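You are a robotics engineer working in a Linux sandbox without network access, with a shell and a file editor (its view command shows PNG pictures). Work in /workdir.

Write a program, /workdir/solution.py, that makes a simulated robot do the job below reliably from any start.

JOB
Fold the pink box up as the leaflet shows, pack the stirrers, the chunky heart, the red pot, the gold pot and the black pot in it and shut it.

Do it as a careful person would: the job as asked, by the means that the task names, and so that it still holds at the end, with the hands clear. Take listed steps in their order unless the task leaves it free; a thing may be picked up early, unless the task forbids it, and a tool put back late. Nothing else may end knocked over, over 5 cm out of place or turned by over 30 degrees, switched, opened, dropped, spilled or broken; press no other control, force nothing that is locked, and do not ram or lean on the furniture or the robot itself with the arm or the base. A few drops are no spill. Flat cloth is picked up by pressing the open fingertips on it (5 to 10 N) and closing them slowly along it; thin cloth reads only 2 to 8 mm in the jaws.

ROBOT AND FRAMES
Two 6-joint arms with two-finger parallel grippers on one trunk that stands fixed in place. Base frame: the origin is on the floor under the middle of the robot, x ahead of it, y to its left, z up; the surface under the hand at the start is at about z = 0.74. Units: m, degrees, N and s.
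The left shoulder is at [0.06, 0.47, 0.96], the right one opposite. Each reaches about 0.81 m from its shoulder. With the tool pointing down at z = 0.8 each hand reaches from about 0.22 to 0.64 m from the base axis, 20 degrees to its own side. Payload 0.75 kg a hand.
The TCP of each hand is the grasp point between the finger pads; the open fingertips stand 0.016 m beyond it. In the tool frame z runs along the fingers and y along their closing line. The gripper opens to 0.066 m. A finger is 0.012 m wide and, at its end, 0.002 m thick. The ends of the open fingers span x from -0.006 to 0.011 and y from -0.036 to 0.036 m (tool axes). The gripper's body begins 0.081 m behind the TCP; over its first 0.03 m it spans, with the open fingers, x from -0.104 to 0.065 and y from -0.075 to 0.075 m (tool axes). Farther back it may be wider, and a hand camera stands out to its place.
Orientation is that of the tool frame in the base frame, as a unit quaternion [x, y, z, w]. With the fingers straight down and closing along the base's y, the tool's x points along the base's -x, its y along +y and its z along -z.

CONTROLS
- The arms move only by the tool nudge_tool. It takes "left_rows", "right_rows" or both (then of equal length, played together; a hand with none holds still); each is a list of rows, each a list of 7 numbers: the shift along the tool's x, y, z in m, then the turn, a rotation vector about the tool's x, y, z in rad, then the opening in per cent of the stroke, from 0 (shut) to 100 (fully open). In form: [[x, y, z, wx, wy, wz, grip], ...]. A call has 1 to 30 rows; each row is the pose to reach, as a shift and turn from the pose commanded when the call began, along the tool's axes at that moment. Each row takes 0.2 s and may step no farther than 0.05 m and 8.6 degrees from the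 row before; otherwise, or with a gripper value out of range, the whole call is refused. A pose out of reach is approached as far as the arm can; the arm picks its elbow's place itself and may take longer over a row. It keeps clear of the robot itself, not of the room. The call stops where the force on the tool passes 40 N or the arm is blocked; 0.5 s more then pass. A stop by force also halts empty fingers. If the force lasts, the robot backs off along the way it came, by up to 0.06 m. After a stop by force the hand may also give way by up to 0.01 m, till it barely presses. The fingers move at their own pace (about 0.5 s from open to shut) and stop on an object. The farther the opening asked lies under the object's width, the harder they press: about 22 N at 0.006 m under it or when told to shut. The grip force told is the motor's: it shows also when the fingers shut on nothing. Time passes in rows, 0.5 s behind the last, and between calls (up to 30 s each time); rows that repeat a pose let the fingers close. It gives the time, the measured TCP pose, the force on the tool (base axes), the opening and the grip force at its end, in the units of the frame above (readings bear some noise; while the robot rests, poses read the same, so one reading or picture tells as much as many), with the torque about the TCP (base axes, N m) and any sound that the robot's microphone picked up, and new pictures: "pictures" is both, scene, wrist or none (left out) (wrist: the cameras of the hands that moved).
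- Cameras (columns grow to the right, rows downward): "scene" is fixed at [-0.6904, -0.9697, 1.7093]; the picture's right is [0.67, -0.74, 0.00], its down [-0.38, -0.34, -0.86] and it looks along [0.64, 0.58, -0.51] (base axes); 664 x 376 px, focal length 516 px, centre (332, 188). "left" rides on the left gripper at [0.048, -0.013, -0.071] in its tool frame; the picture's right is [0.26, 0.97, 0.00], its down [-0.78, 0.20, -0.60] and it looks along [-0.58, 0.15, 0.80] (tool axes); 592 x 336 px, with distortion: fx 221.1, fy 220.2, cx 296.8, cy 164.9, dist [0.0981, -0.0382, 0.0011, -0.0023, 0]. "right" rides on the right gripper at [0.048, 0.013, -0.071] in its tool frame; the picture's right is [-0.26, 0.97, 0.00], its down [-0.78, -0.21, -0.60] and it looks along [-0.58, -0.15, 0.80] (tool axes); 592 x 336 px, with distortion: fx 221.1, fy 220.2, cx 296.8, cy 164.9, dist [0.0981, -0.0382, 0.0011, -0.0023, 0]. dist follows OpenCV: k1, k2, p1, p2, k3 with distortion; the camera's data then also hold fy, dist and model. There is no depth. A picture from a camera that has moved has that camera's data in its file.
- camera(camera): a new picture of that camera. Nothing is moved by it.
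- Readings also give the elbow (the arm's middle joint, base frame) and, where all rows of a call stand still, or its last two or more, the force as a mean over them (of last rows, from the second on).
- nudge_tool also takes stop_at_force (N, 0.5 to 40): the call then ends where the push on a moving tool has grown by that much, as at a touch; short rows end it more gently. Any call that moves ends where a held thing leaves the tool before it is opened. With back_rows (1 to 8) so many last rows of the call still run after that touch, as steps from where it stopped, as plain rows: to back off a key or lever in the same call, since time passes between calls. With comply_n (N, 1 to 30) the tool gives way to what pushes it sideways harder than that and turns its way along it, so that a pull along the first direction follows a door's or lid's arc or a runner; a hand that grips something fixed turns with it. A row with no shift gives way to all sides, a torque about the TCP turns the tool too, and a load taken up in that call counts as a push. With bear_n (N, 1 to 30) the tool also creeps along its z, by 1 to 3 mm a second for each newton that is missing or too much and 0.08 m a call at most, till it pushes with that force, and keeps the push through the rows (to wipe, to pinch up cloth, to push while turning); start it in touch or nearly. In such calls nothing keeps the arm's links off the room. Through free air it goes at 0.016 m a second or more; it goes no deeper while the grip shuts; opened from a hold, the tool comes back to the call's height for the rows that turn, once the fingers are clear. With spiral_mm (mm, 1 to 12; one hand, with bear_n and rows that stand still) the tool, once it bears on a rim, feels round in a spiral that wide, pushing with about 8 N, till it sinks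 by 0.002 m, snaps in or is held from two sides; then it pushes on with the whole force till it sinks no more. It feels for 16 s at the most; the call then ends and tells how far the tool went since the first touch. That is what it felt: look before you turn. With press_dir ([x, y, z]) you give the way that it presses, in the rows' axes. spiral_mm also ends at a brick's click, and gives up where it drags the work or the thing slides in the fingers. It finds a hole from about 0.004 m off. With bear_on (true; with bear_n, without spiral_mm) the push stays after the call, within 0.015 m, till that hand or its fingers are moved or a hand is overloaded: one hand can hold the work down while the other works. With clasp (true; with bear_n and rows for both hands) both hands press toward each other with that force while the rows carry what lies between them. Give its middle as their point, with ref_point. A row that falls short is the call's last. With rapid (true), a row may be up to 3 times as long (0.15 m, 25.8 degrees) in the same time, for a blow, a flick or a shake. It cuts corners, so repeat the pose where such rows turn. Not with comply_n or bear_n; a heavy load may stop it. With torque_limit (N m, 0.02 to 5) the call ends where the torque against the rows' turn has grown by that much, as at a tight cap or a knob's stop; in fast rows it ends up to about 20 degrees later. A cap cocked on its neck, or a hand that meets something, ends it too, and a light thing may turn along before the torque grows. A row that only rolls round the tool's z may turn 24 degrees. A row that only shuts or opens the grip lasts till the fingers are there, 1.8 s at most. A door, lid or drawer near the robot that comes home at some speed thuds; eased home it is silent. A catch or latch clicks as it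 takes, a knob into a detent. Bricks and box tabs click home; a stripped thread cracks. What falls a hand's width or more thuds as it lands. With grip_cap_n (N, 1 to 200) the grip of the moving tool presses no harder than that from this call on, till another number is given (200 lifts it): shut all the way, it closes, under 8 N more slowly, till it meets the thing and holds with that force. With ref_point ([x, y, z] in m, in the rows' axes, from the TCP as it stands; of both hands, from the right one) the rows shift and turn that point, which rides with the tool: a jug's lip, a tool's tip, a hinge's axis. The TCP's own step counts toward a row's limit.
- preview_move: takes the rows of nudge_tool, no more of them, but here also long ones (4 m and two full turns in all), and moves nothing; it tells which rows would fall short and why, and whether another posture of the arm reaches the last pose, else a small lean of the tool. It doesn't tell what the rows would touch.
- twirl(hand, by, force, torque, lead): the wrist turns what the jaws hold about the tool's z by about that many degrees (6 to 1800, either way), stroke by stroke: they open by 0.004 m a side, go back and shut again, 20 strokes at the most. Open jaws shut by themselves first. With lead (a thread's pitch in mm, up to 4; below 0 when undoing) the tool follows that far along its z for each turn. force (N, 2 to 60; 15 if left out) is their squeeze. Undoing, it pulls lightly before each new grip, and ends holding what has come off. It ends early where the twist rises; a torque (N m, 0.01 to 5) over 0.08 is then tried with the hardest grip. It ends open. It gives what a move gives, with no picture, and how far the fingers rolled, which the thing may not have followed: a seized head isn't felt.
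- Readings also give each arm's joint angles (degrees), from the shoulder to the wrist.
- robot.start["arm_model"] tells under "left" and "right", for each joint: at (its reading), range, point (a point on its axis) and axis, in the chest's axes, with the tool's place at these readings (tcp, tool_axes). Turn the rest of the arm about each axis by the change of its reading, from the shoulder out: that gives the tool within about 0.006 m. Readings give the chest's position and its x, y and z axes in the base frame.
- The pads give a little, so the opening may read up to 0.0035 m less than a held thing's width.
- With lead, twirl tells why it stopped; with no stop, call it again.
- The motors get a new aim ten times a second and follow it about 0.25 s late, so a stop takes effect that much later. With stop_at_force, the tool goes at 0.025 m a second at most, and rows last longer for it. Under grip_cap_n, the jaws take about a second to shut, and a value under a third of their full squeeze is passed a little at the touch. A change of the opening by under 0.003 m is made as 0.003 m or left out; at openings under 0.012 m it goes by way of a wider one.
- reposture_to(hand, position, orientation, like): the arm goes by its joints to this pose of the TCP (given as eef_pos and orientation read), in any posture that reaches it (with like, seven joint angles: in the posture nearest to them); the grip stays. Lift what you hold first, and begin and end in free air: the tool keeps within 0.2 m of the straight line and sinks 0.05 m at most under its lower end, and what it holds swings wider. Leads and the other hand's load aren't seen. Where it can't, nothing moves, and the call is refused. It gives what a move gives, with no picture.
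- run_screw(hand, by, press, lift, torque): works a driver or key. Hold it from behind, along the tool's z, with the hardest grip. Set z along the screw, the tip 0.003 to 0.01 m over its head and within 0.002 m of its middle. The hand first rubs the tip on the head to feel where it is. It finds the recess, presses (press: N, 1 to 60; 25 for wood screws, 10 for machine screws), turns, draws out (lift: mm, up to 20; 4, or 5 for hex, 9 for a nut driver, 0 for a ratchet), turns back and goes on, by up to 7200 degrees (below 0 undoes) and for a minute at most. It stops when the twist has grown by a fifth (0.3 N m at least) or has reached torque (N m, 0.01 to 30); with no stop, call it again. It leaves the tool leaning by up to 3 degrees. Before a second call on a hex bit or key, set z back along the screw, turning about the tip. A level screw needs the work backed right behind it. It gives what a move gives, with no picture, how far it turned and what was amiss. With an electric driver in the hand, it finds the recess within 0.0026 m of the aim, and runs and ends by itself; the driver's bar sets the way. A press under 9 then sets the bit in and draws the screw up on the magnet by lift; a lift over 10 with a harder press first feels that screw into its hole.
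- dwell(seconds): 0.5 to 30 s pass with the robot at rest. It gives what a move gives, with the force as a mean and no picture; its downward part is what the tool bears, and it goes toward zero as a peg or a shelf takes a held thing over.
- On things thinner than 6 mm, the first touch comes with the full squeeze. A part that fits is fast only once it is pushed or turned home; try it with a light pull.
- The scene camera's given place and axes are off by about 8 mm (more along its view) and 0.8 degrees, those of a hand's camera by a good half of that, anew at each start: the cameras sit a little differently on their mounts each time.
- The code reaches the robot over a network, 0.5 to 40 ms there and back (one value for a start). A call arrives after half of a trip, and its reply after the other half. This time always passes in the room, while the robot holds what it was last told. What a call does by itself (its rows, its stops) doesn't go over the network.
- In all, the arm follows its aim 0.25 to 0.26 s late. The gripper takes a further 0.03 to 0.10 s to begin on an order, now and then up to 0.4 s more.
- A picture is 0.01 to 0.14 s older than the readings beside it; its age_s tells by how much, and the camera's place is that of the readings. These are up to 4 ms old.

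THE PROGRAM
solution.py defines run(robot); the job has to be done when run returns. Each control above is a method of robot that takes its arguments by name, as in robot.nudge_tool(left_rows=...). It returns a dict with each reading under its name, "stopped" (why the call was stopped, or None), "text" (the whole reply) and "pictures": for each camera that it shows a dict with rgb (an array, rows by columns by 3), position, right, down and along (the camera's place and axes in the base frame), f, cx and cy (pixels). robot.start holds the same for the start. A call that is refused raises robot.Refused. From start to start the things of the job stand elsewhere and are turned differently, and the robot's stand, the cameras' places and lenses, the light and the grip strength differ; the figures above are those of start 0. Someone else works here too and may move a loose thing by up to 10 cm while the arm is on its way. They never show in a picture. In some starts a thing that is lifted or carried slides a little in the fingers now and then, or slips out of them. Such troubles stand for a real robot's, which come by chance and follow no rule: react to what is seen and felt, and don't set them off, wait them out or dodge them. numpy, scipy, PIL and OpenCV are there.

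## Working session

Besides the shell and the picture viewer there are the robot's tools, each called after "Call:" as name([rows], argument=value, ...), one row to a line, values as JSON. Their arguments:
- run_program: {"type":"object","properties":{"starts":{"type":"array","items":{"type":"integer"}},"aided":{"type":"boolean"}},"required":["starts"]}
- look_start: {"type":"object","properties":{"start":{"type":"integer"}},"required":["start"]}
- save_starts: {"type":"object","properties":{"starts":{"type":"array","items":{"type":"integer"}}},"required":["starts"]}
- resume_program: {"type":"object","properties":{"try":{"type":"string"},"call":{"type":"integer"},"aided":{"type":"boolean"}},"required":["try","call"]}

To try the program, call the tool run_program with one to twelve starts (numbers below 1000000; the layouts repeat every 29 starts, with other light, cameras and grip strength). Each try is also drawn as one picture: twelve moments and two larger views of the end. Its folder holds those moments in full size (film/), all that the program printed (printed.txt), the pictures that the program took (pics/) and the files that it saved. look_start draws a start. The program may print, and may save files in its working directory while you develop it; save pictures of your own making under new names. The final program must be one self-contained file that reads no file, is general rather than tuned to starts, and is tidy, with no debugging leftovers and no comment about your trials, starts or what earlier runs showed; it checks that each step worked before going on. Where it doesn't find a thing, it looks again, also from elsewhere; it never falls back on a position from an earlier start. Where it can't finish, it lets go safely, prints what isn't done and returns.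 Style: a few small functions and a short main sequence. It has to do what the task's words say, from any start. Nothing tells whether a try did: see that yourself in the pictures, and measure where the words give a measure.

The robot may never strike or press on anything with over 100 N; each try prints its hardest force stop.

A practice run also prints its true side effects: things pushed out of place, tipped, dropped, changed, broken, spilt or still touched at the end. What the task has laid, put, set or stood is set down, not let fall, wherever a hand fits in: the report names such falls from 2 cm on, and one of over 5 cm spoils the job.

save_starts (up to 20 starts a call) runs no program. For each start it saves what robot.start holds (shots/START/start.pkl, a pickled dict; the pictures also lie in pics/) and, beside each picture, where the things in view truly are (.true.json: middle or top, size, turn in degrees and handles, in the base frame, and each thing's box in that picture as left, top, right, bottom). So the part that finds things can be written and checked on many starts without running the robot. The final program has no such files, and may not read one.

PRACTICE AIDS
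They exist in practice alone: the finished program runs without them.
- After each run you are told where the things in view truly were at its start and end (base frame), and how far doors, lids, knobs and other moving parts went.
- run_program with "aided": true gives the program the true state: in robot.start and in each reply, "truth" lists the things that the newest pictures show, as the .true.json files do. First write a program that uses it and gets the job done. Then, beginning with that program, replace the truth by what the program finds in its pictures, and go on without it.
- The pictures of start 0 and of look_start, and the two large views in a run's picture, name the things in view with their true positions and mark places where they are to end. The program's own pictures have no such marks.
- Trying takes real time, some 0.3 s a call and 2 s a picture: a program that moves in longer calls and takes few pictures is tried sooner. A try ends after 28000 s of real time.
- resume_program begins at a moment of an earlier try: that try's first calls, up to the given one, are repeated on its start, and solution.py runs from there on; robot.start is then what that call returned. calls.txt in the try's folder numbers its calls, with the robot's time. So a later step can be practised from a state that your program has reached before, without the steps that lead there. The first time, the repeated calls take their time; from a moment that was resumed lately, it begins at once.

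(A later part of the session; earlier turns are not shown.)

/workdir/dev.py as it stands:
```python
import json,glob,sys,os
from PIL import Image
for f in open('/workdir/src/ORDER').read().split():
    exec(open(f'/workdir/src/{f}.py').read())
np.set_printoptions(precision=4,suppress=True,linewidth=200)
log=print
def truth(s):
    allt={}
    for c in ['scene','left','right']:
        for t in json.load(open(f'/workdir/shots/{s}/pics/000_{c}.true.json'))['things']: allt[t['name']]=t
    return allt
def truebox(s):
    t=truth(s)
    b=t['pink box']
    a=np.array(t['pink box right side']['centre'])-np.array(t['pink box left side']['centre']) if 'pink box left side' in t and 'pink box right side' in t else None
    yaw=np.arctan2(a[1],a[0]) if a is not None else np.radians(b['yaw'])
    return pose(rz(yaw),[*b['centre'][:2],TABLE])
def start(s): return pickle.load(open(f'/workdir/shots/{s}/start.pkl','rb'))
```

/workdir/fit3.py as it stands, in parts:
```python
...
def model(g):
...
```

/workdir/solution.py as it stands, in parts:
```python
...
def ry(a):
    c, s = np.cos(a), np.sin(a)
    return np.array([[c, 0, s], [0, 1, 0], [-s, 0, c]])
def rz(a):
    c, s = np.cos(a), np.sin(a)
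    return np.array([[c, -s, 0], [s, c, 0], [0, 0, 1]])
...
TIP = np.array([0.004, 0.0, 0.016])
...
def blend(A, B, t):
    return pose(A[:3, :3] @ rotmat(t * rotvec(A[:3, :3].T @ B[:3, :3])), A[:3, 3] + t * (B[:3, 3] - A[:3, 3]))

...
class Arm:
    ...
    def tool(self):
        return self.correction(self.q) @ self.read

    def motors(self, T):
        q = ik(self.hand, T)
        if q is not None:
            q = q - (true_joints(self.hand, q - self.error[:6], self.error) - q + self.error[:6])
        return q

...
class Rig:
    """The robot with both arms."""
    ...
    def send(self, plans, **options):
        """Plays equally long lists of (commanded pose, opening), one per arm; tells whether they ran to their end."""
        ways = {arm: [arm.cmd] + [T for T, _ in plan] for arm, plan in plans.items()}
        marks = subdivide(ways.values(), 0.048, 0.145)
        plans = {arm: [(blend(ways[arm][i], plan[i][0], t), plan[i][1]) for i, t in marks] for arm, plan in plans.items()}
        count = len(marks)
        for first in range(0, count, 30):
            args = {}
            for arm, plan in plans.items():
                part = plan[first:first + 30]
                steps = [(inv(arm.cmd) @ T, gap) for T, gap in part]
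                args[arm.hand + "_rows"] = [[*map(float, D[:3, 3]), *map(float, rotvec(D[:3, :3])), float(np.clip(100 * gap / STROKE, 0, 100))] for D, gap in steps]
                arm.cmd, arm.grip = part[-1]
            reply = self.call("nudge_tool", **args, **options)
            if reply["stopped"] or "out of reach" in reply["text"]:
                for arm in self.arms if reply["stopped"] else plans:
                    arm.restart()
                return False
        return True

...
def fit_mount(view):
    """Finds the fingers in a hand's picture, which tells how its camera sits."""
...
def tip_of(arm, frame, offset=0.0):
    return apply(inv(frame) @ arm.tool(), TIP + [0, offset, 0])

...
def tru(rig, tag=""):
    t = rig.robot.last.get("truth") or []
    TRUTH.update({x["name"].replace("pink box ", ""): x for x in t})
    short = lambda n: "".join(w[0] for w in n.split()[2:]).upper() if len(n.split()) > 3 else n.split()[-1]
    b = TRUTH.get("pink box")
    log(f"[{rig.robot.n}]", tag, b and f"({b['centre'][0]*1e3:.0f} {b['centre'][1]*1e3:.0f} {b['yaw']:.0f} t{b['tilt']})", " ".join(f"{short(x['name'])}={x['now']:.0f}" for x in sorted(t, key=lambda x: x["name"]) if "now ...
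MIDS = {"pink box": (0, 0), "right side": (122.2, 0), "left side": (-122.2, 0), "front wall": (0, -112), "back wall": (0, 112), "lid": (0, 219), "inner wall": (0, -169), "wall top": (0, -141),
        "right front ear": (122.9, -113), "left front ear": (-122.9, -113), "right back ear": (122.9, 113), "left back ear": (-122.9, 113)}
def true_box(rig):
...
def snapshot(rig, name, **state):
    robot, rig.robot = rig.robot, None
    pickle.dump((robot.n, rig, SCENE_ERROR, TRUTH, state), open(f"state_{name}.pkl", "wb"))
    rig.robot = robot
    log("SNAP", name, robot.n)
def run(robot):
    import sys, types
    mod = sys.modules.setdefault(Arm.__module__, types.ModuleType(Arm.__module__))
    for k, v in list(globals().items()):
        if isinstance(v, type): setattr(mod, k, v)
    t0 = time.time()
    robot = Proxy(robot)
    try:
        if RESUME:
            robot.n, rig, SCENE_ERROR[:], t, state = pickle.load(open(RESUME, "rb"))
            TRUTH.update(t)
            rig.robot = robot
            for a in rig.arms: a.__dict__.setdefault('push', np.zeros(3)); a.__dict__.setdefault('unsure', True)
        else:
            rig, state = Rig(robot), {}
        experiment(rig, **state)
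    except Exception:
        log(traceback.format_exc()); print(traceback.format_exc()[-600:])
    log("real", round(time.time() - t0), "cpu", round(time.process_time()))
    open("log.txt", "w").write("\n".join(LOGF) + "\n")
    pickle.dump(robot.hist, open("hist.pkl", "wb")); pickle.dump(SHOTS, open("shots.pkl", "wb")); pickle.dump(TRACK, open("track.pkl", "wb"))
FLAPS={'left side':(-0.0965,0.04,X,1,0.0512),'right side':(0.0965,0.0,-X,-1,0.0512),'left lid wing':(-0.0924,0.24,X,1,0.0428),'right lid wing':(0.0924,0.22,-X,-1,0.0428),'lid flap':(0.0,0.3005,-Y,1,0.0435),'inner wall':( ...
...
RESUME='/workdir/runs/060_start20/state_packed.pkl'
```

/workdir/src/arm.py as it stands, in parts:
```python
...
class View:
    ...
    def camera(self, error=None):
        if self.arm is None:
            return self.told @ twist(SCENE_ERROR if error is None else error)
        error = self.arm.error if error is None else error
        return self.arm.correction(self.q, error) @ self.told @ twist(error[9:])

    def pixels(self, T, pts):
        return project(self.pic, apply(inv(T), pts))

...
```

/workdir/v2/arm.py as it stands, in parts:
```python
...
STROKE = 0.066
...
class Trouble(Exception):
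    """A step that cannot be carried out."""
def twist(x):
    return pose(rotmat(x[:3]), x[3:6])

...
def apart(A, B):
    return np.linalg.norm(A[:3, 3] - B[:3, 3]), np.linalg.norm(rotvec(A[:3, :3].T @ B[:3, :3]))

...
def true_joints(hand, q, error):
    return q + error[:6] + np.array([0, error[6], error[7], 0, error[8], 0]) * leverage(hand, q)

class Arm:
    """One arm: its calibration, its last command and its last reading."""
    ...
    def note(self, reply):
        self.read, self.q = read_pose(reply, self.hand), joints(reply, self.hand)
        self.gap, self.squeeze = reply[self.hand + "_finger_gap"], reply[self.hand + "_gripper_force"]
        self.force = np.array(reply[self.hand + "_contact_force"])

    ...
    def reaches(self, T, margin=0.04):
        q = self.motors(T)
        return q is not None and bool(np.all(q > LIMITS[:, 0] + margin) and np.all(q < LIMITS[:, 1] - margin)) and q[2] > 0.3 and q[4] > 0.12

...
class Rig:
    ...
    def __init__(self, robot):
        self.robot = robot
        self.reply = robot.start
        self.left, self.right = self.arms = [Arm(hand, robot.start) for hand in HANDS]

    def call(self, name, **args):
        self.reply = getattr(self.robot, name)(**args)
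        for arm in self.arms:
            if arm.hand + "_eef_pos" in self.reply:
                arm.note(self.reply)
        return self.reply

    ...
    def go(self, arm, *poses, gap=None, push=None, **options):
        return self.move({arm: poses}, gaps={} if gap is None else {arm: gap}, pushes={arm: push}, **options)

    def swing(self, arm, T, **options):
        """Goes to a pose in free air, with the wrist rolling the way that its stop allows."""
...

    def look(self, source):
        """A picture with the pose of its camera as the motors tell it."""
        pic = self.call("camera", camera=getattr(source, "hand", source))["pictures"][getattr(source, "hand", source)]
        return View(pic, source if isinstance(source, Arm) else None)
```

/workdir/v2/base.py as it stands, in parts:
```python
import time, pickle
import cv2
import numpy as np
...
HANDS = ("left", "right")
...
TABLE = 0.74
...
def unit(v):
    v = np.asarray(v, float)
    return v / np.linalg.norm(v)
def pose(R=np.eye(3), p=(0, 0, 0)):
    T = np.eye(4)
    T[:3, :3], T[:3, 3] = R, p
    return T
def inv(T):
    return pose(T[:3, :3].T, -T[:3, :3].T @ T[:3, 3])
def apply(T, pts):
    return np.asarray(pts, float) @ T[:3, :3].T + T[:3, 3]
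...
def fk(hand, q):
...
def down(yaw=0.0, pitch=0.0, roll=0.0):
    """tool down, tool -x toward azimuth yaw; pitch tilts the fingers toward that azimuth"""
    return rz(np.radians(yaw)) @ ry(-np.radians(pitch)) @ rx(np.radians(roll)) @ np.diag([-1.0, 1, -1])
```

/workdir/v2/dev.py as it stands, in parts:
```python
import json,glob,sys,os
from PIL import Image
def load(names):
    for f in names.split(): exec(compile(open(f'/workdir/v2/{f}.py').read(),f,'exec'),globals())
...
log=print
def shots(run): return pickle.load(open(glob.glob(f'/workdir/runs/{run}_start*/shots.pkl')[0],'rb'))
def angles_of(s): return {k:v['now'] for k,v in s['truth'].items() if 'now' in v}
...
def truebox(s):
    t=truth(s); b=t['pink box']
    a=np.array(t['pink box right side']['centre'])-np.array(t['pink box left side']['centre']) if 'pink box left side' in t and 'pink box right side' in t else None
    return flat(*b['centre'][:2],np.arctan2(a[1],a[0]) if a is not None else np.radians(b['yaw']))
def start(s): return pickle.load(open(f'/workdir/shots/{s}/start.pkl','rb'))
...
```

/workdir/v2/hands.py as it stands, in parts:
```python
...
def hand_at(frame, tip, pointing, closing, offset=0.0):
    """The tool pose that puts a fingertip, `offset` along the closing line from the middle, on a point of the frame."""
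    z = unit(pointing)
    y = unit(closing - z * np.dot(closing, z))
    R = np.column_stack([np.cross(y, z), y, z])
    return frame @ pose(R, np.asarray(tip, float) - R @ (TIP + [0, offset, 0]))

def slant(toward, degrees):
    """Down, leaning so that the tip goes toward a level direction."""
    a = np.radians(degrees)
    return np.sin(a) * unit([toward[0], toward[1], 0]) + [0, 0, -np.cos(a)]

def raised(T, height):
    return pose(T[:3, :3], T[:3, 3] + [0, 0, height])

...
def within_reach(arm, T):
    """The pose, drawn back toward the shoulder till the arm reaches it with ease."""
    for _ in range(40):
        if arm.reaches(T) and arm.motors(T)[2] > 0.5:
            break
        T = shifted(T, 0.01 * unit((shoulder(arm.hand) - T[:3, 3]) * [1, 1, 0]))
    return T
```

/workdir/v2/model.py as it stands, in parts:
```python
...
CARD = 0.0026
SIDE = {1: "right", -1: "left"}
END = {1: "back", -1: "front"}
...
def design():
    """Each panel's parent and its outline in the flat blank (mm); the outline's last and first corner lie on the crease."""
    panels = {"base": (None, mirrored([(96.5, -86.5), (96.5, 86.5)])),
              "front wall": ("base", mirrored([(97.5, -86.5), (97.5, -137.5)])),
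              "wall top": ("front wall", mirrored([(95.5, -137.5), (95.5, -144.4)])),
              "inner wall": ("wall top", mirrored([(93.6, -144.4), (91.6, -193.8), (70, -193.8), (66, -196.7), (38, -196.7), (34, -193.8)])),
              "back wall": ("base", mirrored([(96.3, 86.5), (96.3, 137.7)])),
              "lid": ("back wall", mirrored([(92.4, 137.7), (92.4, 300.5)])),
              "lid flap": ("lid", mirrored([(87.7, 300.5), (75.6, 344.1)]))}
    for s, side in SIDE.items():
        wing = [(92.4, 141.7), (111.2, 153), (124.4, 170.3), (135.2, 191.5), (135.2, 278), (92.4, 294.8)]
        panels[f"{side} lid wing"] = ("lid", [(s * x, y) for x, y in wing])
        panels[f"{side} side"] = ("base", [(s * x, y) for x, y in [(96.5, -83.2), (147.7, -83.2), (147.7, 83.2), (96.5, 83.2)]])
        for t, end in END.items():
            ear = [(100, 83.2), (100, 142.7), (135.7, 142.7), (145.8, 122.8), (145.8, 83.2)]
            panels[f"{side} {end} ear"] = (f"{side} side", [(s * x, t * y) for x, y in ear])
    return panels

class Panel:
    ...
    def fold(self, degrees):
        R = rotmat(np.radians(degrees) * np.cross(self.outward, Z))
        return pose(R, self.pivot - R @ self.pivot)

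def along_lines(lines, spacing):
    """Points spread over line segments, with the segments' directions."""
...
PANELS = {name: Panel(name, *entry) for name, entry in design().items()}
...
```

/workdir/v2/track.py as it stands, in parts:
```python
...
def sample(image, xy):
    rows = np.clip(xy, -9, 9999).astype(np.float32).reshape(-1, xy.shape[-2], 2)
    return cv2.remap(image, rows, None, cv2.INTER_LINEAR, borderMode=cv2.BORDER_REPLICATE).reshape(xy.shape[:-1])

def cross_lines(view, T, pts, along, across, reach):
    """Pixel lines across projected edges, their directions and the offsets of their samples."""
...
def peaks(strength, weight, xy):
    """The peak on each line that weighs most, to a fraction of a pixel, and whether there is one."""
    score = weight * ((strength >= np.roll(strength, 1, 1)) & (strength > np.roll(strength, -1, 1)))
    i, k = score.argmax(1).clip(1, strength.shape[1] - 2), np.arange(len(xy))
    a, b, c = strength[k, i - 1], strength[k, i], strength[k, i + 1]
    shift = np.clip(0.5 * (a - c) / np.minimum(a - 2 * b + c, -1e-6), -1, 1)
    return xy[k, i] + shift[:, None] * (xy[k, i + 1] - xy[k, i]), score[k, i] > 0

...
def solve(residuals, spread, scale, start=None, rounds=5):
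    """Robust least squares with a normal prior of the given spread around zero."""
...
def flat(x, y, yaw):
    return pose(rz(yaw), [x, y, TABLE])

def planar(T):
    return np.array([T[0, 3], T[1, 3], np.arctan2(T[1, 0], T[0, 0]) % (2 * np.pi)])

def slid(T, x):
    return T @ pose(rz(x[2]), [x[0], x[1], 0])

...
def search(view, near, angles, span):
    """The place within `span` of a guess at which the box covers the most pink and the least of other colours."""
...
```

```bash
cd /workdir; cat > v2/calib.py <<'E'

# ---------------------------------------------------------------- calibrating both arms on the flat blank
FINGER_LINES = np.array([[(-0.8, 32.9, 16), (8.9, 32.9, 15.9)], [(-14.6, 36.5, -24), (-0.8, 32.9, 16)], [(8.9, 35.1, 16), (17.2, 51.5, -24)]]) / 1000
FINGER_POINTS, FINGER_ALONG = along_lines([*FINGER_LINES, *(FINGER_LINES * [1, -1, 1])], 0.0018)
ARM_SPREAD = np.r_[np.radians([1, 1, 1, 3, 3, 3, 1, 0.7, 0.5, 0.4, 0.4, 0.4]), [0.004] * 3]
PARK = {"left": pose(down(-45), [0.3, 0.27, 0.98]), "right": pose(down(45), [0.3, -0.3, 1.0])}
# hand, spot on the blank, the hand's yaw, pitch and roll, and the camera's distance
SIGHTS = [("right", (0, 0.0), 0, -8, 0, 0.32), ("right", (0, 0.2), -25, -12, 0, 0.25), ("right", (0.02, 0.14), 90, 10, 0, 0.25),
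          ("right", (0.02, -0.02), 120, 15, 15, 0.22), ("right", (0, -0.08), 70, 0, -15, 0.2),
          ("left", (0, -0.1), -75, 0, 0, 0.3), ("left", (0, -0.1), -20, 0, -15, 0.25), ("left", (0, -0.13), -80, 0, 0, 0.18),
          ("left", (0, 0.0), -80, 30, 0, 0.27), ("left", (0.02, -0.12), -135, 5, 15, 0.24), ("right", (0.06, 0.1), 40, 25, 0, 0.2)]

class Fingers:
    """The edges of the dark open fingers in a hand's picture, which tell how its camera sits."""

    def __init__(self, view):
        self.view, self.offset = view, np.zeros(6)
        outward = FINGER_POINTS - (FINGER[:4].mean(0) + [0, 0.038, -0.03]) * np.where(FINGER_POINTS[:, 1:2] > 0, 1, [1, -1, 1])
        for reach in (26, 16, 8, 4, 3):
            xy, normal, steps = cross_lines(view, view.arm.mount @ twist(self.offset), FINGER_POINTS, FINGER_ALONG, outward, reach)
            value = sample(view.value, xy)
            rise = ndimage.gaussian_filter1d(value, 2, axis=1, order=1)
            found, ok = peaks(rise, rise * (rise > 4) * (np.roll(value, 7, 1) < 75) * (np.abs(steps) <= reach), xy)
            self.pts, self.found, self.normal = FINGER_POINTS[ok], found[ok], normal[ok]
            self.offset = solve(self.misfit, ARM_SPREAD[9:], reach / 10, self.offset)
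        self.count = np.sum(np.abs(self.misfit(self.offset)) < 0.5)

    def misfit(self, offset):
        return ((self.view.pixels(self.view.arm.mount @ twist(offset), self.pts) - self.found) * self.normal).sum(1)

def adjust(rig, place, matches, fingers):
    """Fits both arms' errors and the blank's place to all matched pictures; gives the place and the worst picture's misfit."""
    def misfits(x):
        errors = {rig.left: x[:15], rig.right: x[15:30]}
        return ([m.misfit(inv(slid(place, x[30:])) @ m.view.camera(errors[m.view.arm]), {}) for m in matches]
                + [2 * f.misfit(errors[arm][9:]) for arm, f in fingers.items()])
    x = np.r_[rig.left.error, rig.right.error, np.zeros(3)]
    for scale in (5, 0.7):
        x = solve(lambda x: np.concatenate(misfits(x)), np.r_[ARM_SPREAD, ARM_SPREAD, 0.1, 0.1, 0.3], scale, x)
    for arm, error in zip(rig.arms, (x[:15], x[15:30])):
        arm.error = error
        arm.aim = fk(arm.hand, true_joints(arm.hand, arm.aim_q, error))
    return slid(place, x[30:]), max(np.median(np.abs(r)) for r in misfits(x)[:len(matches)])

def viewpoint(arm, target, yaw, pitch, roll, distance):
    """The pose from which the hand's camera sees a point just before its fingertips."""
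    R = down(yaw, pitch, roll)
    return within_reach(arm, pose(R, target - R @ (unit([-0.36, 0, 0.93]) * distance + arm.mount[:3, 3])))

def find_blank(views):
    return max((search(view, flat(0.38, -0.08, np.pi), {}, 0.24) for view in views), key=lambda found: found[1])[0]

def sight_blank(rig, place):
    """Looks at the blank from many sides; gives its place if all pictures agree."""
    matches, fingers, worst = [], {}, np.inf
    for hand, spot, *how in SIGHTS:
        arm, other = (rig.left, rig.right) if hand == "left" else (rig.right, rig.left)
        T = viewpoint(arm, apply(place, [*spot, 0]), *how)
        if not arm.reaches(T):
            continue
        rig.park(other)
        rig.swing(arm, T, gap=STROKE)
        view = rig.look(arm)
        seen = Fingers(view)
        if seen.count > (fingers[arm].count if arm in fingers else 45):
            fingers[arm], arm.error[9:] = seen, seen.offset
        fit = Fit(view, place, {}, slack=3)
        if fit.share < 0.6:
            fit = Fit(view, search(view, place, {}, 0.1)[0], {}, reaches=(24, 14, 8, 4, 2.5), slack=5)
        if fit.share > 0.6:
            matches.append(fit.match)
            place, worst = adjust(rig, place, matches, fingers)
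        log("sight", hand, seen.count, round(fit.share, 2), round(worst, 2))
    enough = all(arm in fingers and sum(m.view.arm is arm for m in matches) >= 3 for arm in rig.arms)
    return place if enough and worst < 0.7 else None

def calibrate(rig):
    pictures = rig.robot.start["pictures"]
    views = [View(pictures["scene"]), View(pictures["right"], rig.right)]
    for _ in range(3):
        place = sight_blank(rig, find_blank(views))
        if place is not None:
            return place
        for arm in rig.arms:
            arm.error[:9] = 0
            rig.park(arm)
        views = [rig.look("scene"), rig.look(rig.right)]
    raise Trouble("the blank is not found")
E
cat > v2/box.py <<'E'

# ---------------------------------------------------------------- keeping track of the box
class Box:
    """What is known of the box: its place on the table and the angles of its creases."""

    def __init__(self, rig, place):
        self.rig, self.place, self.angles = rig, place, {}

    def fit(self, view, place, guesses):
        tries = [dict(zip(guesses, values)) for values in itertools.product(*guesses.values())]
        return max((Fit(view, place, {**self.angles, **guess}, guesses) for guess in tries), key=lambda fit: fit.score)

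    def look(self, arm, hand, guesses={}):
        """Finds the box from a pose of the hand in its frame, with guesses for the creases that may have moved.

        Gives the box's frame for this arm. Where the box is not where it was, it is sought, also from higher up."""
        for height in (0, 0, 0.1, 0, 0.18, 0):
            self.rig.swing(arm, within_reach(arm, raised(self.place @ hand, height)), gap=STROKE)
            view = self.rig.look(arm)
            fit = self.fit(view, self.place, guesses)
            if fit.share < 0.65:
                fit = max(fit, self.fit(view, search(view, self.place, self.angles, 0.16)[0], guesses), key=lambda fit: fit.score)
            moved = apart(fit.place, self.place)[0]
            note(self, view, fit, guesses)
            if fit.share > 0.5:
                self.place, self.angles = fit.place, fit.angles
                if moved < 0.025 and not height:
                    return fit.frame
        raise Trouble("the box is not found")

def above(x, y, height, closing=X, lean=0):
    """A pose from which a hand looks at the box."""
    return hand_at(np.eye(4), [x, y, height], slant(Y, lean), closing)
E
python3 - <<'E'
s=open('/workdir/v2/arm.py').read()
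s=s.replace('''    def look(self, source):
        """A picture with the pose of its camera as the motors tell it."""
        pic = self.call("camera", camera=getattr(source, "hand", source))["pictures"][getattr(source, "hand", source)]
        return View(pic, source if isinstance(source, Arm) else None)
''','''    def park(self, arm):
        """Takes a hand up and aside."""
        if apart(arm.aim, PARK[arm.hand])[0] > 0.05:
            if arm.aim[2, 3] < TABLE + 0.12:
                self.go(arm, within_reach(arm, raised(arm.aim, TABLE + 0.13 - arm.aim[2, 3])), push=np.zeros(3))
            self.swing(arm, PARK[arm.hand])

    def look(self, source):
        """A new picture from an arm's camera or from the scene's."""
        name = getattr(source, "hand", source)
        return View(self.call("camera", camera=name)["pictures"][name], source if isinstance(source, Arm) else None)
''')
s=s.replace('''        self.reply = robot.start
''','''        self.reply, self.clicks = robot.start, 0
''').replace('''        self.reply = getattr(self.robot, name)(**args)
''','''        self.reply = getattr(self.robot, name)(**args)
        self.clicks += str(self.reply.get("heard")).count("click")
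''')
open('/workdir/v2/arm.py','w').write(s)
s=open('/workdir/v2/base.py').read()
s=s.replace("import time, pickle\n","import itertools\n")
open('/workdir/v2/base.py','w').write(s)
E
sed -i "s/^import json,glob,sys,os/import json,glob,sys,os,time,pickle/" v2/dev.py
cat > tmp/f1.py <<'E'
exec(open('v2/dev.py').read()); load('calib')
for s in range(0,40,2):
    st=start(s)
    for h in HANDS:
        f=Fingers(View(st['pictures'][h],Arm(h,st))); print(f.count,(f.offset*[57,57,57,1e3,1e3,1e3]).round(1),end=' | ')
    print()
print(len(FINGER_POINTS))
E
python3 tmp/f1.py; cat > tmp/f0.py <<'E'
exec(open('dev.py').read())
for s in range(0,10,2):
    st=start(s)
    for h in HANDS:
        f=fit_mount(View(st['pictures'][h],Arm(h,st))); print(f and (len(f[0][0]),(f[1]*[57,57,57,1e3,1e3,1e3]).round(1)),end=' | ')
    print()
E
python3 tmp/f0.py
```

```text
98 [ 0.1 -0.1 -0.3 -3.4 -2.3 -3.4] | 96 [-0.   0.2 -0.2  1.2  2.5  2.8] | 
98 [-0.2  0.2 -0.  -0.7 -1.2 -0.7] | 98 [ 0.3  0.1  0.  -0.9 -2.8 -7.1] | 
98 [ 0.1  0.1  0.  -2.   1.8  4.4] | 98 [-0.1 -0.3 -0.1 -2.6  2.5  4.7] | 
98 [ 0.2  0.4 -0.1 -1.6  2.  -6.1] | 96 [ 0.3  0.2  0.2  2.   0.7 -0.3] | 
98 [ 0.6  0.1  0.1 -3.1 -0.3  4.1] | 94 [ 0.2 -0.3 -0.2 -2.7  2.   4.7] | 
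98 [-0.4  0.  -0.1  1.  -0.2 -3.1] | 98 [-0.1 -0.1 -0.1 -4.2 -1.8  7. ] | 
98 [ 0.3  0.   0.2 -1.2 -0.6 -1.1] | 98 [  0.5   0.1  -0.6  -0.7   0.8 -13.9] | 
90 [ 0.3 -0.2  0.5  0.8 -3.  -1.4] | 95 [ 0.1  0.2 -0.1 -2.6 -0.3 -3.7] | 
98 [ 0.1  0.2 -0.3  1.  -0.9  4.9] | 96 [-0.   0.2  0.4  0.1 -1.5  9.9] | 
98 [-0.2 -0.1 -0.   3.4 -0.3 -4.6] | 95 [-0.1 -0.2 -0.1 -3.1 -1.2  0. ] | 
98 [-0.3 -0.2  0.2 -5.   2.5 -1.4] | 98 [-0.2  0.3 -0.   0.6 -1.3 -3.7] | 
98 [ 0.4 -0.1 -0.1  2.8 -2.5 -4.6] | 98 [ 0.2  0.1  0.3 -1.5 -4.9  3.9] | 
96 [ 0.2 -0.1  0.2  1.1 -0.  -0.8] | 98 [0.1 0.4 0.  1.7 5.9 9.7] | 
97 [ 0.   0.1  0.5  2.9 -2.   5.7] | 98 [ 0.2  0.1  0.4 -2.5  3.8 -2. ] | 
98 [-0.2 -0.1  0.1  0.7 -4.   4.7] | 97 [ 0.   0.1 -0.3  3.1  4.5 -9.6] | 
97 [ 0.1 -0.4  0.1  0.6  1.  -0.3] | 97 [-0.6  0.1 -0.3  1.5 -1.9  3.4] | 
98 [-0.   0.1  0.5 -0.2 -1.2 -8.7] | 98 [ 0.1  0.1 -0.4  5.1  1.8 -4.8] | 
97 [-0.2  0.   0.2 -1.  -0.6  3.6] | 96 [ -0.   -0.1   0.    0.9  -0.2 -10.8] | 
96 [ 0.   0.2 -0.   2.4  0.7 10.2] | 97 [ 0.4  0.1  0.3 -3.  -4.5 -3.5] | 
97 [ 0.1  0.2  0.1  0.5 -2.8 12.8] | 98 [-0.  -0.1  0.  -2.1  2.3 -1.4] | 
98
(94, array([ 0.1, -0.1, -0.3, -3.4, -2.3, -3.4])) | (92, array([-0. ,  0.1, -0.2,  1.2,  2.5,  2.9])) | 
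(92, array([-0.2,  0.1, -0. , -0.7, -1.2, -0.7])) | (94, array([ 0.3,  0.1, -0. , -1. , -2.8, -7.1])) | 
(94, array([ 0.2,  0.1,  0. , -2. ,  1.8,  4.4])) | (94, array([-0.1, -0.3, -0.1, -2.7,  2.5,  4.7])) | 
(94, array([ 0.2,  0.4, -0.1, -1.6,  2. , -6.1])) | (92, array([ 0.3,  0.2,  0.2,  2. ,  0.7, -0.3])) | 
(94, array([ 0.6,  0.1,  0.1, -3.1, -0.4,  4.1])) | (91, array([ 0.1, -0.3, -0.2, -2.6,  1.9,  4.7])) | 
```

```bash
cd /workdir; cat > v2/fold.py <<'E'

# ---------------------------------------------------------------- creasing flaps
# where the right hand stands astride a crease, and from where it looks at the flap
STANCES = {"right side": ((0.0965, 0.0), above(0.04, 0.15, 0.12)), "left side": ((-0.0965, 0.04), above(-0.04, 0.15, 0.12)),
           "right lid wing": ((0.0924, 0.22), above(0.05, 0.29, 0.12)), "left lid wing": ((-0.0924, 0.24), above(-0.03, 0.29, 0.12)),
           "lid flap": ((0, 0.3005), above(0.08, 0.28, 0.12)), "wall top": ((0, -0.1444), above(0.09, -0.08, 0.14, -Y))}
TRAY_VIEW = above(0.05, 0.1, 0.15)
FRONT_VIEW = above(0.08, -0.14, 0.15, -Y, 25)

class Straddle:
    """The right hand astride a flap: one finger stands on the panel beside the crease, the other beyond the flap's edge."""

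    def __init__(self, rig, frame, name):
        outward = PANELS[name].outward
        self.rig, self.arm, self.floor = rig, rig.right, CARD
        self.frame = frame @ pose(rz(np.arctan2(-outward[1], -outward[0])), [*STANCES[name][0], 0])
        self.side = np.sign(outward @ (Y - X))
        self.width = 0.0494 if name == "wall top" else PANELS[name].width

    def at(self, inside, lean, gap, height=0.0):
        tip = [inside, 0, self.floor + height + 0.002 * np.sin(np.radians(max(lean, 0)))]
        return hand_at(self.frame, tip, slant(X, -lean), self.side * X, self.side * gap / 2)

    def seat(self, rest, press, inside):
        """Stands the inner finger on the panel and closes the outer one on the flap's edge."""
        rig, arm, lean = self.rig, self.arm, -2.5 if rest < 4 else -1.0
        self.reach = self.width * np.cos(np.radians(rest))
        self.inside = min(inside, max(STROKE - self.reach - 0.008, (STROKE - self.reach) * 0.55))
        wide = min(STROKE, self.reach + self.inside + 0.01)
        rig.swing(arm, self.at(self.inside, lean, wide, 0.075), gap=wide)
        rig.go(arm, self.at(self.inside, lean, wide, 0.012))
        rig.go(arm, self.at(self.inside, lean, wide), speed=0.006, push=-5 * Z)
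        self.floor = tip_of(arm, self.frame, self.side * wide / 2)[2]
        rig.go(arm, *[self.at(self.inside, lean, wide)] * 2, push=-press * Z)
        gaps = np.linspace(wide, self.reach + self.inside - 0.002, 4)[1:]
        rig.go(arm, *[self.at(self.inside, lean, gap) for gap in gaps], gap=gaps, grip_cap_n=10)
        tru(rig, f"   seat floor {self.floor * 1e3:.1f} gap {arm.gap * 1e3:.1f}/{(self.reach + self.inside) * 1e3:.1f} {arm.squeeze}", True)

    def stroke(self, rest, top):
        """Rolls the hand about the standing finger, so that the other one lifts the flap's edge by friction."""
        rig, arm = self.rig, self.arm
        self.seat(rest, 25, 0.009)
        rig.go(arm, arm.aim, gap=self.reach - 0.006)
        for lean in np.arange(12, top + 1, 8):
            ease = 0.8 if np.linalg.norm(arm.force) > 31 else 1
            rig.go(arm, self.at(self.inside + 0.002, lean, arm.gap), gap=arm.gap - 0.008, speed=0.006, push=arm.push * ease, grip_cap_n=11 - 0.13 * lean)
            if arm.squeeze < 1:
                break
        if arm.squeeze > 0.5:
            rig.call("dwell", seconds=7)
        tru(rig, f"   stroke {lean} {arm.squeeze}", True)
        self.leave(lean, min(STROKE, arm.gap + 0.018))

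    def opening(self, angle, lean):
        """The gap at which the outer finger holds the flap at an angle, by its face or by its tip."""
        t, l = np.radians([angle, lean])
        rise = CARD / 2 + 0.002 * np.sin(l)
        face = self.width * np.cos(t - l) + CARD / 2 * np.sin(t - l) + self.inside * np.cos(l) - rise * np.sin(l)
        return max(face, (CARD / 2 + self.inside * np.sin(t) + rise * np.cos(t)) / np.sin(t - l) if angle > 90 else 0)

    def turn_over(self, rest, top):
        """Closes on a flap that is well up and rolls it over, then holds it till the crease has set."""
        rig, arm = self.rig, self.arm
        self.seat(rest, 20, 0.04)
        top = min(top, 70 + 2600 * self.inside)
        angles = np.r_[np.linspace(rest, min(90, top - 10), 4)[1:], np.linspace(min(90, top - 10), top, 7)[1:]]
        leans = np.interp(angles, [min(70, rest), 130], [-1, 40])
        gaps = np.array([self.opening(*state) for state in zip(angles, leans)])
        rig.go(arm, *[self.at(self.inside, *state) for state in zip(leans, gaps)], gap=gaps - 0.0015, speed=0.005, grip_cap_n=14)
        rig.call("dwell", seconds=9)
        tru(rig, f"   over {top:.0f} {arm.squeeze}", True)
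        self.leave(leans[-1], min(STROKE, self.opening(0.55 * top, 10) + 0.008))

    def leave(self, lean, gap):
        rig, arm = self.rig, self.arm
        rig.go(arm, *[self.at(self.inside, lean, arm.gap)] * 2, gap=arm.gap, push=-8 * Z)
        rig.go(arm, self.at(self.inside, 0.3 * lean, gap, 0.002), gap=[gap], speed=0.008, push=0 * Z)
        rig.go(arm, self.at(self.inside, 0, gap, 0.08))

def crease(rig, box, name, goal, top):
    """Works a crease until its flap rests at the goal angle."""
    for _ in range(10):
        frame = box.look(rig.right, STANCES[name][1], {name: range(0, min(top, 110), 15)})
        rest = box.angles[name]
        if rest >= goal:
            return
        hand = Straddle(rig, frame, name)
        hand.turn_over(rest, top) if rest > 32 else hand.stroke(max(rest, 0), min(top, 44))
    raise Trouble(f"the {name} does not stay folded")

def carry(rig, box, x, y, s):
    """Slides the box, squared up, to a place by one of its side walls."""
    arm, goal, name = rig.right, flat(x, y, np.pi), f"{SIDE[s]} side"
    for _ in range(4):
        frame = box.look(arm, STANCES[name][1])
        distance, turn = apart(box.place, goal)
        if distance < 0.008 and turn < 0.06:
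            return
        grip = on_wall(s, box.angles[name], 0.03, 0.026)
        target = goal @ inv(box.place) @ frame
        rig.swing(arm, raised(frame @ grip, 0.07), gap=0.05)
        rig.go(arm, frame @ grip)
        rig.go(arm, arm.aim, gap=0.0, grip_cap_n=200)
        rig.go(arm, *[blend(frame, target, t) @ grip for t in (0.2, 0.4, 0.6, 0.8, 1, 1)], speed=0.015)
        box.place = flat(*planar(arm.aim @ inv(grip)))
        rig.go(arm, arm.aim, gap=0.03)
        rig.go(arm, raised(arm.aim, 0.07))

def on_wall(s, angle, y, height, lean=0):
    """The hand astride a side wall, in the box's frame."""
    return hand_at(pose(ry(s * np.radians(90 - angle)), [s * 0.0965, 0, 0]), [0, y, height], slant(-Y, lean), X)

def pin(rig, arm, frame, spot, toward, lean, force):
    """Holds the box down with the fingertips."""
    def at(height):
        return hand_at(frame, [*spot, height], slant(toward, lean), -Y)
    rig.swing(arm, at(0.1), gap=0)
    rig.go(arm, at(0.015))
    rig.go(arm, at(CARD), speed=0.006, push=-5 * Z)
    rig.go(arm, *[at(tip_of(arm, frame)[2])] * 2, push=-force * Z)

def unpin(rig, arm):
    rig.go(arm, raised(arm.aim, 0.003), push=0 * Z)
    rig.go(arm, raised(arm.aim, 0.1))

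# ---------------------------------------------------------------- the tray
def raise_sides(rig, box):
    """Creases both side walls, the one first at which the hand stays clear of the robot's stand."""
    first = 1 if Straddle(rig, box.place, "right side").at(0.009, 0, STROKE)[0, 3] > 0.254 else -1
    crease(rig, box, f"{SIDE[first]} side", 70, 127)
    carry(rig, box, 0.345 if first > 0 else 0.382, -0.2, first)
    crease(rig, box, f"{SIDE[-first]} side", 70, 127)
    carry(rig, box, 0.36, -0.2, -first)

def swing_ear(rig, frame, s, t, wall, rest, top=148):
    """Pinches an ear from above and swings it about its crease."""
    arm = rig.right
    def at(angle, side, wall=88.0, height=0.028):
        crease_frame = frame @ pose(rz(s * t * np.radians(angle)), [s * (0.0965 + 0.04 * np.cos(np.radians(wall))), t * 0.0832, 0])
        return hand_at(crease_frame, [0, t * 0.034, height], -Z, side * X)
    side = min((1, -1), key=lambda side: abs(arm.motors(at((rest + top) / 2, side))[5]))
    rig.swing(arm, at(rest, side, wall, 0.09), gap=0.034)
    rig.go(arm, at(rest, side, wall))
    rig.go(arm, at(rest, side), gap=0, grip_cap_n=200)
    rig.go(arm, *[at(a, side) for a in np.linspace(rest, top, 13)], speed=0.012)
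    rig.call("dwell", seconds=8)
    rig.go(arm, *[at(a, side) for a in np.linspace(top, 0.6 * top, 5)[1:]])
    rig.go(arm, at(0.6 * top, side, wall), gap=0.02)
    rig.go(arm, raised(arm.aim, 0.07))

def fold_ears(rig, box):
    for s in (-1, 1):
        wall = f"{SIDE[s]} side"
        frame = box.look(rig.right, TRAY_VIEW)
        pin(rig, rig.left, frame, (-s * 0.075, -0.183), Y, 35, 12)
        for t in (-s, s):
            name = f"{SIDE[s]} {END[t]} ear"
            for _ in range(3):
                swing_ear(rig, frame, s, t, box.angles[wall], box.angles.get(name, 0))
                box.angles[name] = 86
                frame = box.look(rig.right, TRAY_VIEW, {name: (0, 30, 60, 86), wall: [box.angles[wall]]})
                if box.angles[name] > 76:
                    break
            else:
                raise Trouble(f"the {name} does not stay folded")
        unpin(rig, rig.left)
    rig.park(rig.left)

def lift_front(rig, frame):
    """The left hand slips a finger under the inner wall's lifted edge and pushes the front wall upright."""
    def at(y, z):
        return hand_at(frame, [0, y, z], slant(Y, 38), -Y, STROKE / 2)
    rig.go(rig.left, at(-0.215, 0.1), at(-0.215, 0.012), gap=STROKE)
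    rig.go(rig.left, at(-0.212, 0.003), at(-0.18, 0.003), speed=0.006)
    tru(rig, f"   under {tip_of(rig.left, frame, STROKE / 2)}", True)
    rig.go(rig.left, *[at(*p) for p in ((-0.165, 0.025), (-0.14, 0.035), (-0.115, 0.038), (-0.1, 0.04), (-0.082, 0.04))], speed=0.003)
    rig.call("dwell", seconds=8)
    tru(rig, "   front held", True)
    rig.go(rig.left, at(-0.12, 0.04), at(-0.19, 0.06), at(-0.2, 0.13))

def raise_front(rig, box):
    for _ in range(3):
        crease(rig, box, "wall top", 7, 28)
        pin(rig, rig.right, box.place, (0, 0.03), -Y, 25, 22)
        lift_front(rig, box.look(rig.left, FRONT_VIEW))
        unpin(rig, rig.right)
        rig.park(rig.left)
        box.look(rig.right, STANCES["wall top"][1], {"front wall": (0, 20, 40, 55), "wall top": [11]})
        if box.angles["front wall"] > 35:
            return
    raise Trouble("the front wall does not stay up")

def hold_near_wall(rig, frame, angle):
    """The right hand sets the near side wall upright, as a stop for the front wall, and presses the box down by it."""
    def at(angle, height):
        return frame @ on_wall(1, angle, 0.025, height, 20) @ pose(rz(np.pi), [2 * TIP[0], 0, 0])
    rig.swing(rig.right, at(angle, 0.1), gap=0.04)
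    rig.go(rig.right, at(angle, 0.022))
    rig.go(rig.right, at(angle, 0.022), gap=0, grip_cap_n=200)
    rig.go(rig.right, at(87, 0.022), at(87, 0.022), push=-15 * Z, speed=0.01)

def roll_over(rig, frame):
    """The left hand's leading finger lays the inner wall over and down while the other one backs the front wall."""
    arm = rig.left
    def at(inward, height, lean, gap):
        return hand_at(frame, [0, inward / 1000 - 0.0865, height / 1000], slant(Y, lean), -Y, -gap / 2000)
    def through(*steps, push=0):
        rig.go(arm, *[at(*step) for step in steps], gap=[step[3] / 1000 for step in steps], speed=0.002, push=-push * Z)
        tru(rig, f"   roll {steps[-1][:2]} {(tip_of(arm, frame, -arm.gap / 2)[1:] * 1e3 + [86.5, 0]).round()} {arm.gap}", True)
    rig.swing(arm, at(-75, 140, 25, 60), gap=0.06)
    rig.go(arm, at(-75, 78, 25, 60), at(-45, 84, 25, 60), at(-14, 94, 25, 60))
    through((5, 94, 25, 60), (22, 88, 25, 56), (33, 76, 25, 46), (30, 65, 25, 41))
    through((24, 58, 25, 33), (18, 54, 25, 25), (18, 52, 25, 24), push=24)
    rig.call("dwell", seconds=8)
    through((28, 51, 25, 37), push=12)
    through((40, 46, 20, 52), push=8)
    through((42, 34, 15, 52), (38, 24, 12, 45), (30, 18, 8, 35), (22, 16, 4, 26), (14, 16, 0, 17), push=8)
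    rig.go(arm, at(8, 16, 0, 9), gap=0, grip_cap_n=200)
    rig.call("dwell", seconds=4)
    tru(rig, f"   pinched {arm.gap}", True)
    rig.go(arm, arm.aim, push=0 * Z)
    rig.go(arm, arm.aim, gap=0.035)
    rig.go(arm, raised(arm.aim, 0.1))

def roll_inner(rig, box):
    carry(rig, box, 0.362, -0.09, 1)
    for _ in range(3):
        hold_near_wall(rig, box.look(rig.right, STANCES["right side"][1]), box.angles["right side"])
        box.angles["right side"] = 87
        roll_over(rig, box.look(rig.left, FRONT_VIEW))
        rig.go(rig.right, rig.right.aim, gap=0.03, push=0 * Z)
        unpin(rig, rig.right)
        box.angles.update({"front wall": 90, "wall top": 72, "inner wall": 108, "left side": 88, "right side": 88, "left front ear": 90, "right front ear": 90})
        return

def press_tabs(rig, box):
    """The left hand pinches the double wall over the slots while the right one presses its top, till both tabs click."""
    left, right = rig.arms
    for _ in range(3):
        frame = box.look(right, TRAY_VIEW)
        def top(height):
            return hand_at(frame, [0.075, -0.082, height], slant(-Y, 15) + slant(-X, 22) + Z, X)
        pinch = hand_at(box.look(left, FRONT_VIEW), [-0.04, -0.083, 0.015], -Z, -Y)
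        rig.go(left, raised(pinch, 0.08), pinch, gap=0.03)
        rig.go(left, pinch, pinch, gap=0, grip_cap_n=10)
        rig.swing(right, top(0.1), gap=0)
        rig.go(right, top(0.062))
        rig.go(right, top(0.056), speed=0.004)
        for force in (10, 20, 26, 32):
            rig.go(right, *[top(0.055)] * 4, push=-force * Z)
            tru(rig, f"   press {force} {right.force}", True)
        for gap in (0.009, 0.011):
            rig.go(left, *[pinch] * 6, gap=gap)
        rig.go(left, pinch, gap=0.05)
        tru(rig, "   loose", True)
        unpin(rig, right)
        rig.go(left, raised(pinch, 0.1))
        if rig.clicks >= 2:
            box.angles.update({"front wall": 90, "wall top": 93, "inner wall": 86, "left side": 90, "right side": 90})
            return rig.park(left)
    raise Trouble("the inner wall's tabs do not click home")

# ---------------------------------------------------------------- the lid
def crease_lid(rig, box):
    """Creases the lid's wings and flap while the lid still lies on the table."""
    crease(rig, box, "left lid wing", 87, 155)
    carry(rig, box, 0.378, -0.08, 1)
    crease(rig, box, "right lid wing", 87, 155)
    crease(rig, box, "lid flap", 50, 103)
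    carry(rig, box, 0.372, -0.07, 1)

def on_lid(back, lid, along, out=0.0, flap=None):
    """The point (Y, z) on the lid or its flap, `out` beyond its middle plane, for the given angles of the creases."""
    lengths = np.array([0.0512, along] if flap is None else [0.0512, 0.1628, along])
    a = np.radians(np.cumsum([back, lid, flap][:len(lengths)]))
    return np.array([0.0865, CARD / 2]) + [lengths @ np.cos(a), lengths @ np.sin(a)] + out * np.array([np.sin(a[-1]), -np.cos(a[-1])])

def raise_back(rig, box):
    """The right hand lifts the lid by its near wing till the back wall is upright, while the left one holds the box down."""
    arm = rig.right
    frame = box.look(arm, STANCES["right lid wing"][1])
    def at(back, height=0.018):
        x = 0.0924 + height * np.cos(np.radians(box.angles["right lid wing"]))
        return hand_at(frame, [x, *on_lid(back, 0, 0.044, -height)], slant(Y, -5 + 0.58 * back), X)
    rig.swing(arm, at(0, 0.1), gap=0.036)
    pin(rig, rig.left, frame, (-0.025, -0.015), unit([-0.4, 1, 0]), 27, 22)
    rig.go(arm, at(0))
    rig.go(arm, at(0), at(0), gap=0, grip_cap_n=14)
    rig.go(arm, *[at(back) for back in np.linspace(0, 90, 13)[1:]], speed=0.006)
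    rig.call("dwell", seconds=8)
    tru(rig, "   back held", True)
    rig.go(arm, *[at(back) for back in np.linspace(90, 55, 5)[1:]], speed=0.01)
    rig.go(arm, arm.aim, gap=0.03)
    rig.go(arm, at(55, 0.08), raised(at(55, 0.1), 0.04))
    unpin(rig, rig.left)
    box.angles["back wall"] = 36
    box.look(rig.left, FRONT_VIEW, {"back wall": (0, 20, 36, 50), "lid": [0]})
E
cat > v2/devrun.py <<'E'

# ---------------------------------------------------------------- DEV
import os, traceback, time, pickle
LOGF = []
def log(*a):
    LOGF.append(" ".join(str(x) for x in a))
np.set_printoptions(precision=4, suppress=True, linewidth=200)
TRUTH = {}
class Proxy:
    def __init__(s, robot, n=0):
        s.robot, s.n, s.start, s.Refused, s.last, s.hist, s.short = robot, n, robot.start, robot.Refused, robot.start, [], 0
    def __getattr__(s, name):
        def f(**kw):
            s.n += 1
            r = s.last = getattr(s.robot, name)(**kw)
            TRUTH.update({x["name"].replace("pink box ", ""): x for x in r.get("truth") or []})
            if r.get("stopped"): log("STOP", s.n, r["stopped"][:90])
            if "out of reach" in r["text"]:
                s.short += 1; log("SHORT", s.n, [l[:150] for l in r["text"].split("\n") if "out of reach" in l])
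            if r.get("heard"): log("HEARD", s.n, r["heard"])
            s.hist.append((s.n, name, {k: v for k, v in r.items() if k != "pictures"}))
            return r
        return f
def short(n): return "".join(w[0] for w in n.split()).upper()
LAST = {}
def changes():
    out = []
    for k, x in sorted(TRUTH.items()):
        if "now" in x and abs(x["now"] - LAST.get(k, 0)) > 2.5:
            LAST[k] = x["now"]; out.append(f"{short(k)}={x['now']:.0f}")
    return " ".join(out)
def tru(rig, tag="", minor=False):
    b = TRUTH.get("pink box")
    log(f"[{rig.robot.n}]", tag, changes(), f"t{b['tilt']}" if b and b["tilt"] else "")
MIDS = {"pink box": (0, 0), "right side": (122.2, 0), "left side": (-122.2, 0), "front wall": (0, -112), "back wall": (0, 112), "lid": (0, 219), "inner wall": (0, -169), "wall top": (0, -141),
        "right front ear": (122.9, -113), "left front ear": (-122.9, -113), "right back ear": (122.9, 113), "left back ear": (-122.9, 113)}
def true_box(rig):
    t = {x["name"].replace("pink box ", ""): x for x in rig.robot.last.get("truth") or []}
    b = t.get("pink box") or TRUTH.get("pink box")
    if b is None: return None
    ks = [k for k in MIDS if k in t and abs(t[k]["centre"][2] - 0.7412) < 0.002]
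    if len(ks) < 3 or "lid" not in ks: return flat(*b["centre"][:2], np.radians(b["yaw"]))
    A = np.array([MIDS[k] for k in ks]) / 1e3; B = np.array([t[k]["centre"][:2] for k in ks])
    a, bb = (A - A.mean(0)) @ [1, 1j], (B - B.mean(0)) @ [1, 1j]
    yaw = np.angle((bb * a.conj()).sum())
    return flat(*(B.mean(0) - rz(yaw)[:2, :2] @ A.mean(0)), yaw)
SHOTS = []
def keep(rig, v, tag, **more):
    SHOTS.append(dict(tag=tag, n=rig.robot.n, pic=v.pic, cam=v.camera(), truth=dict(TRUTH), box=true_box(rig), tools=[(a.tool(), a.gap) for a in rig.arms], hand=v.arm.hand if v.arm else "scene", **more))
def note(box, view, fit, guesses):
    rig = box.rig
    keep(rig, view, "box", place=box.place, angles=dict(box.angles), guesses={k: list(v) for k, v in guesses.items()})
    T = true_box(rig)
    e = "" if T is None else ((planar(fit.place) - planar(T)) * [1e3, 1e3, 57.3]).round().astype(int)
    bad = " ".join(f"{short(k)}:{a:.0f}/{TRUTH[k]['now']:.0f}" if k in TRUTH else f"{short(k)}:{a:.0f}" for k, a in fit.angles.items() if k in guesses or k in TRUTH and abs(a - TRUTH[k]["now"]) > 6)
    changes()
    log(f"[{rig.robot.n}] #{len(SHOTS) - 1}{view.arm.hand[0] if view.arm else 's'} {fit.share:.2f}", (planar(fit.place) * [1e3, 1e3, 57.3]).round().astype(int), e, bad)
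def snapshot(rig, box, name):
    robot, rig.robot = rig.robot, None
    pickle.dump((robot.n, rig, box, TRUTH), open(f"state_{name}.pkl", "wb"))
    rig.robot = robot
    log("== SNAP", name, robot.n)
def run(robot):
    import sys, types
    mod = sys.modules.setdefault(Arm.__module__, types.ModuleType(Arm.__module__))
    for k, v in list(globals().items()):
        if isinstance(v, type): setattr(mod, k, v)
    t0 = time.time()
    robot = Proxy(robot)
    try:
        names = [s.__name__ for s in STEPS]
        if RESUME:
            robot.n, rig, box, t = pickle.load(open(RESUME, "rb"))
            TRUTH.update(t); changes()
            rig.robot = robot
            for a in rig.arms: a.note(robot.start); a.unsure = True
            first = names.index(RESUME.split("state_")[1][:-4])
        else:
            rig, first = Rig(robot), 0
            box = Box(rig, calibrate(rig))
        for step in STEPS[first:]:
            snapshot(rig, box, step.__name__)
            if step.__name__ == UNTIL: break
            step(rig, box)
        print("ended")
    except Exception:
        log(traceback.format_exc()[-900:]); print(traceback.format_exc()[-200:])
    log("real", round(time.time() - t0), "cpu", round(time.process_time()))
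    open("log.txt", "w").write("\n".join(LOGF) + "\n")
    pickle.dump(robot.hist, open("hist.pkl", "wb")); pickle.dump(SHOTS, open("shots.pkl", "wb"))
E
cat > v2/steps.py <<'E'

def end(rig, box): pass
STEPS = [raise_sides, fold_ears, raise_front, roll_inner, press_tabs, crease_lid, raise_back, end]
E
cat > b2.sh <<'E'
#!/bin/bash
# usage: b2.sh [until-step|-] [RUN step]
cd /workdir
{ for f in base cam arm model hands track calib box fold $(cat v2/MORE 2>/dev/null) devrun steps; do cat v2/$f.py; done; echo "UNTIL='$1'"; if [ -n "$2" ]; then echo "RESUME='$(ls -d /workdir/runs/$2_start*)/state_$3.pkl'"; grep "SNAP $3" runs/$2_start*/log.txt >&2; else echo "RESUME=None"; fi; } > solution.py
python3 -m py_compile solution.py
E
chmod +x b2.sh; python3 - <<'E'
s=open('/workdir/v2/calib.py').read()
s=s.replace('''def sight_blank(rig, place):
    """Looks at the blank from many sides; gives its place if all pictures agree."""
    matches, fingers, worst = [], {}, np.inf
''','''def sight_blank(rig, place, fingers):
    """Looks at the blank from many sides; gives its place if all pictures agree."""
    matches, worst = [], np.inf
''').replace('''        seen = Fingers(view)
        if seen.count > (fingers[arm].count if arm in fingers else 45):
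            fingers[arm], arm.error[9:] = seen, seen.offset
''','''        fingers[arm] = max(fingers[arm], Fingers(view), key=lambda seen: seen.count)
''').replace('log("sight", hand, seen.count, round(fit.share, 2), round(worst, 2))','log("sight", hand, fingers[arm].count, round(fit.share, 2), round(worst, 2))').replace("all(arm in fingers and sum(","all(sum(").replace('''    views = [View(pictures["scene"])''','''    fingers = {arm: Fingers(View(pictures[arm.hand], arm)) for arm in rig.arms}
    for arm in rig.arms:
        arm.error[9:] = fingers[arm].offset
    views = [View(pictures["scene"])''').replace("sight_blank(rig, find_blank(views))","sight_blank(rig, find_blank(views), fingers)")
open('/workdir/v2/calib.py','w').write(s)
E
./b2.sh -
```

```text
(no output)
```

```bash
cd /workdir; python3 - <<'E'
s=open('/workdir/v2/fold.py').read()
s=s.replace("def on_wall(s, angle, y, height, lean=0):","def on_wall(s, angle, y, height, lean=0, closing=X):").replace("[0, y, height], slant(-Y, lean), X)","[0, y, height], slant(-Y, lean), closing)")
s=s.replace("on_wall(1, angle, 0.025, height, 20) @ pose(rz(np.pi), [2 * TIP[0], 0, 0])","on_wall(1, angle, 0.025, height, 20, -X)")
open('/workdir/v2/fold.py','w').write(s)
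E
./b2.sh -
```

```text
(no output)
```

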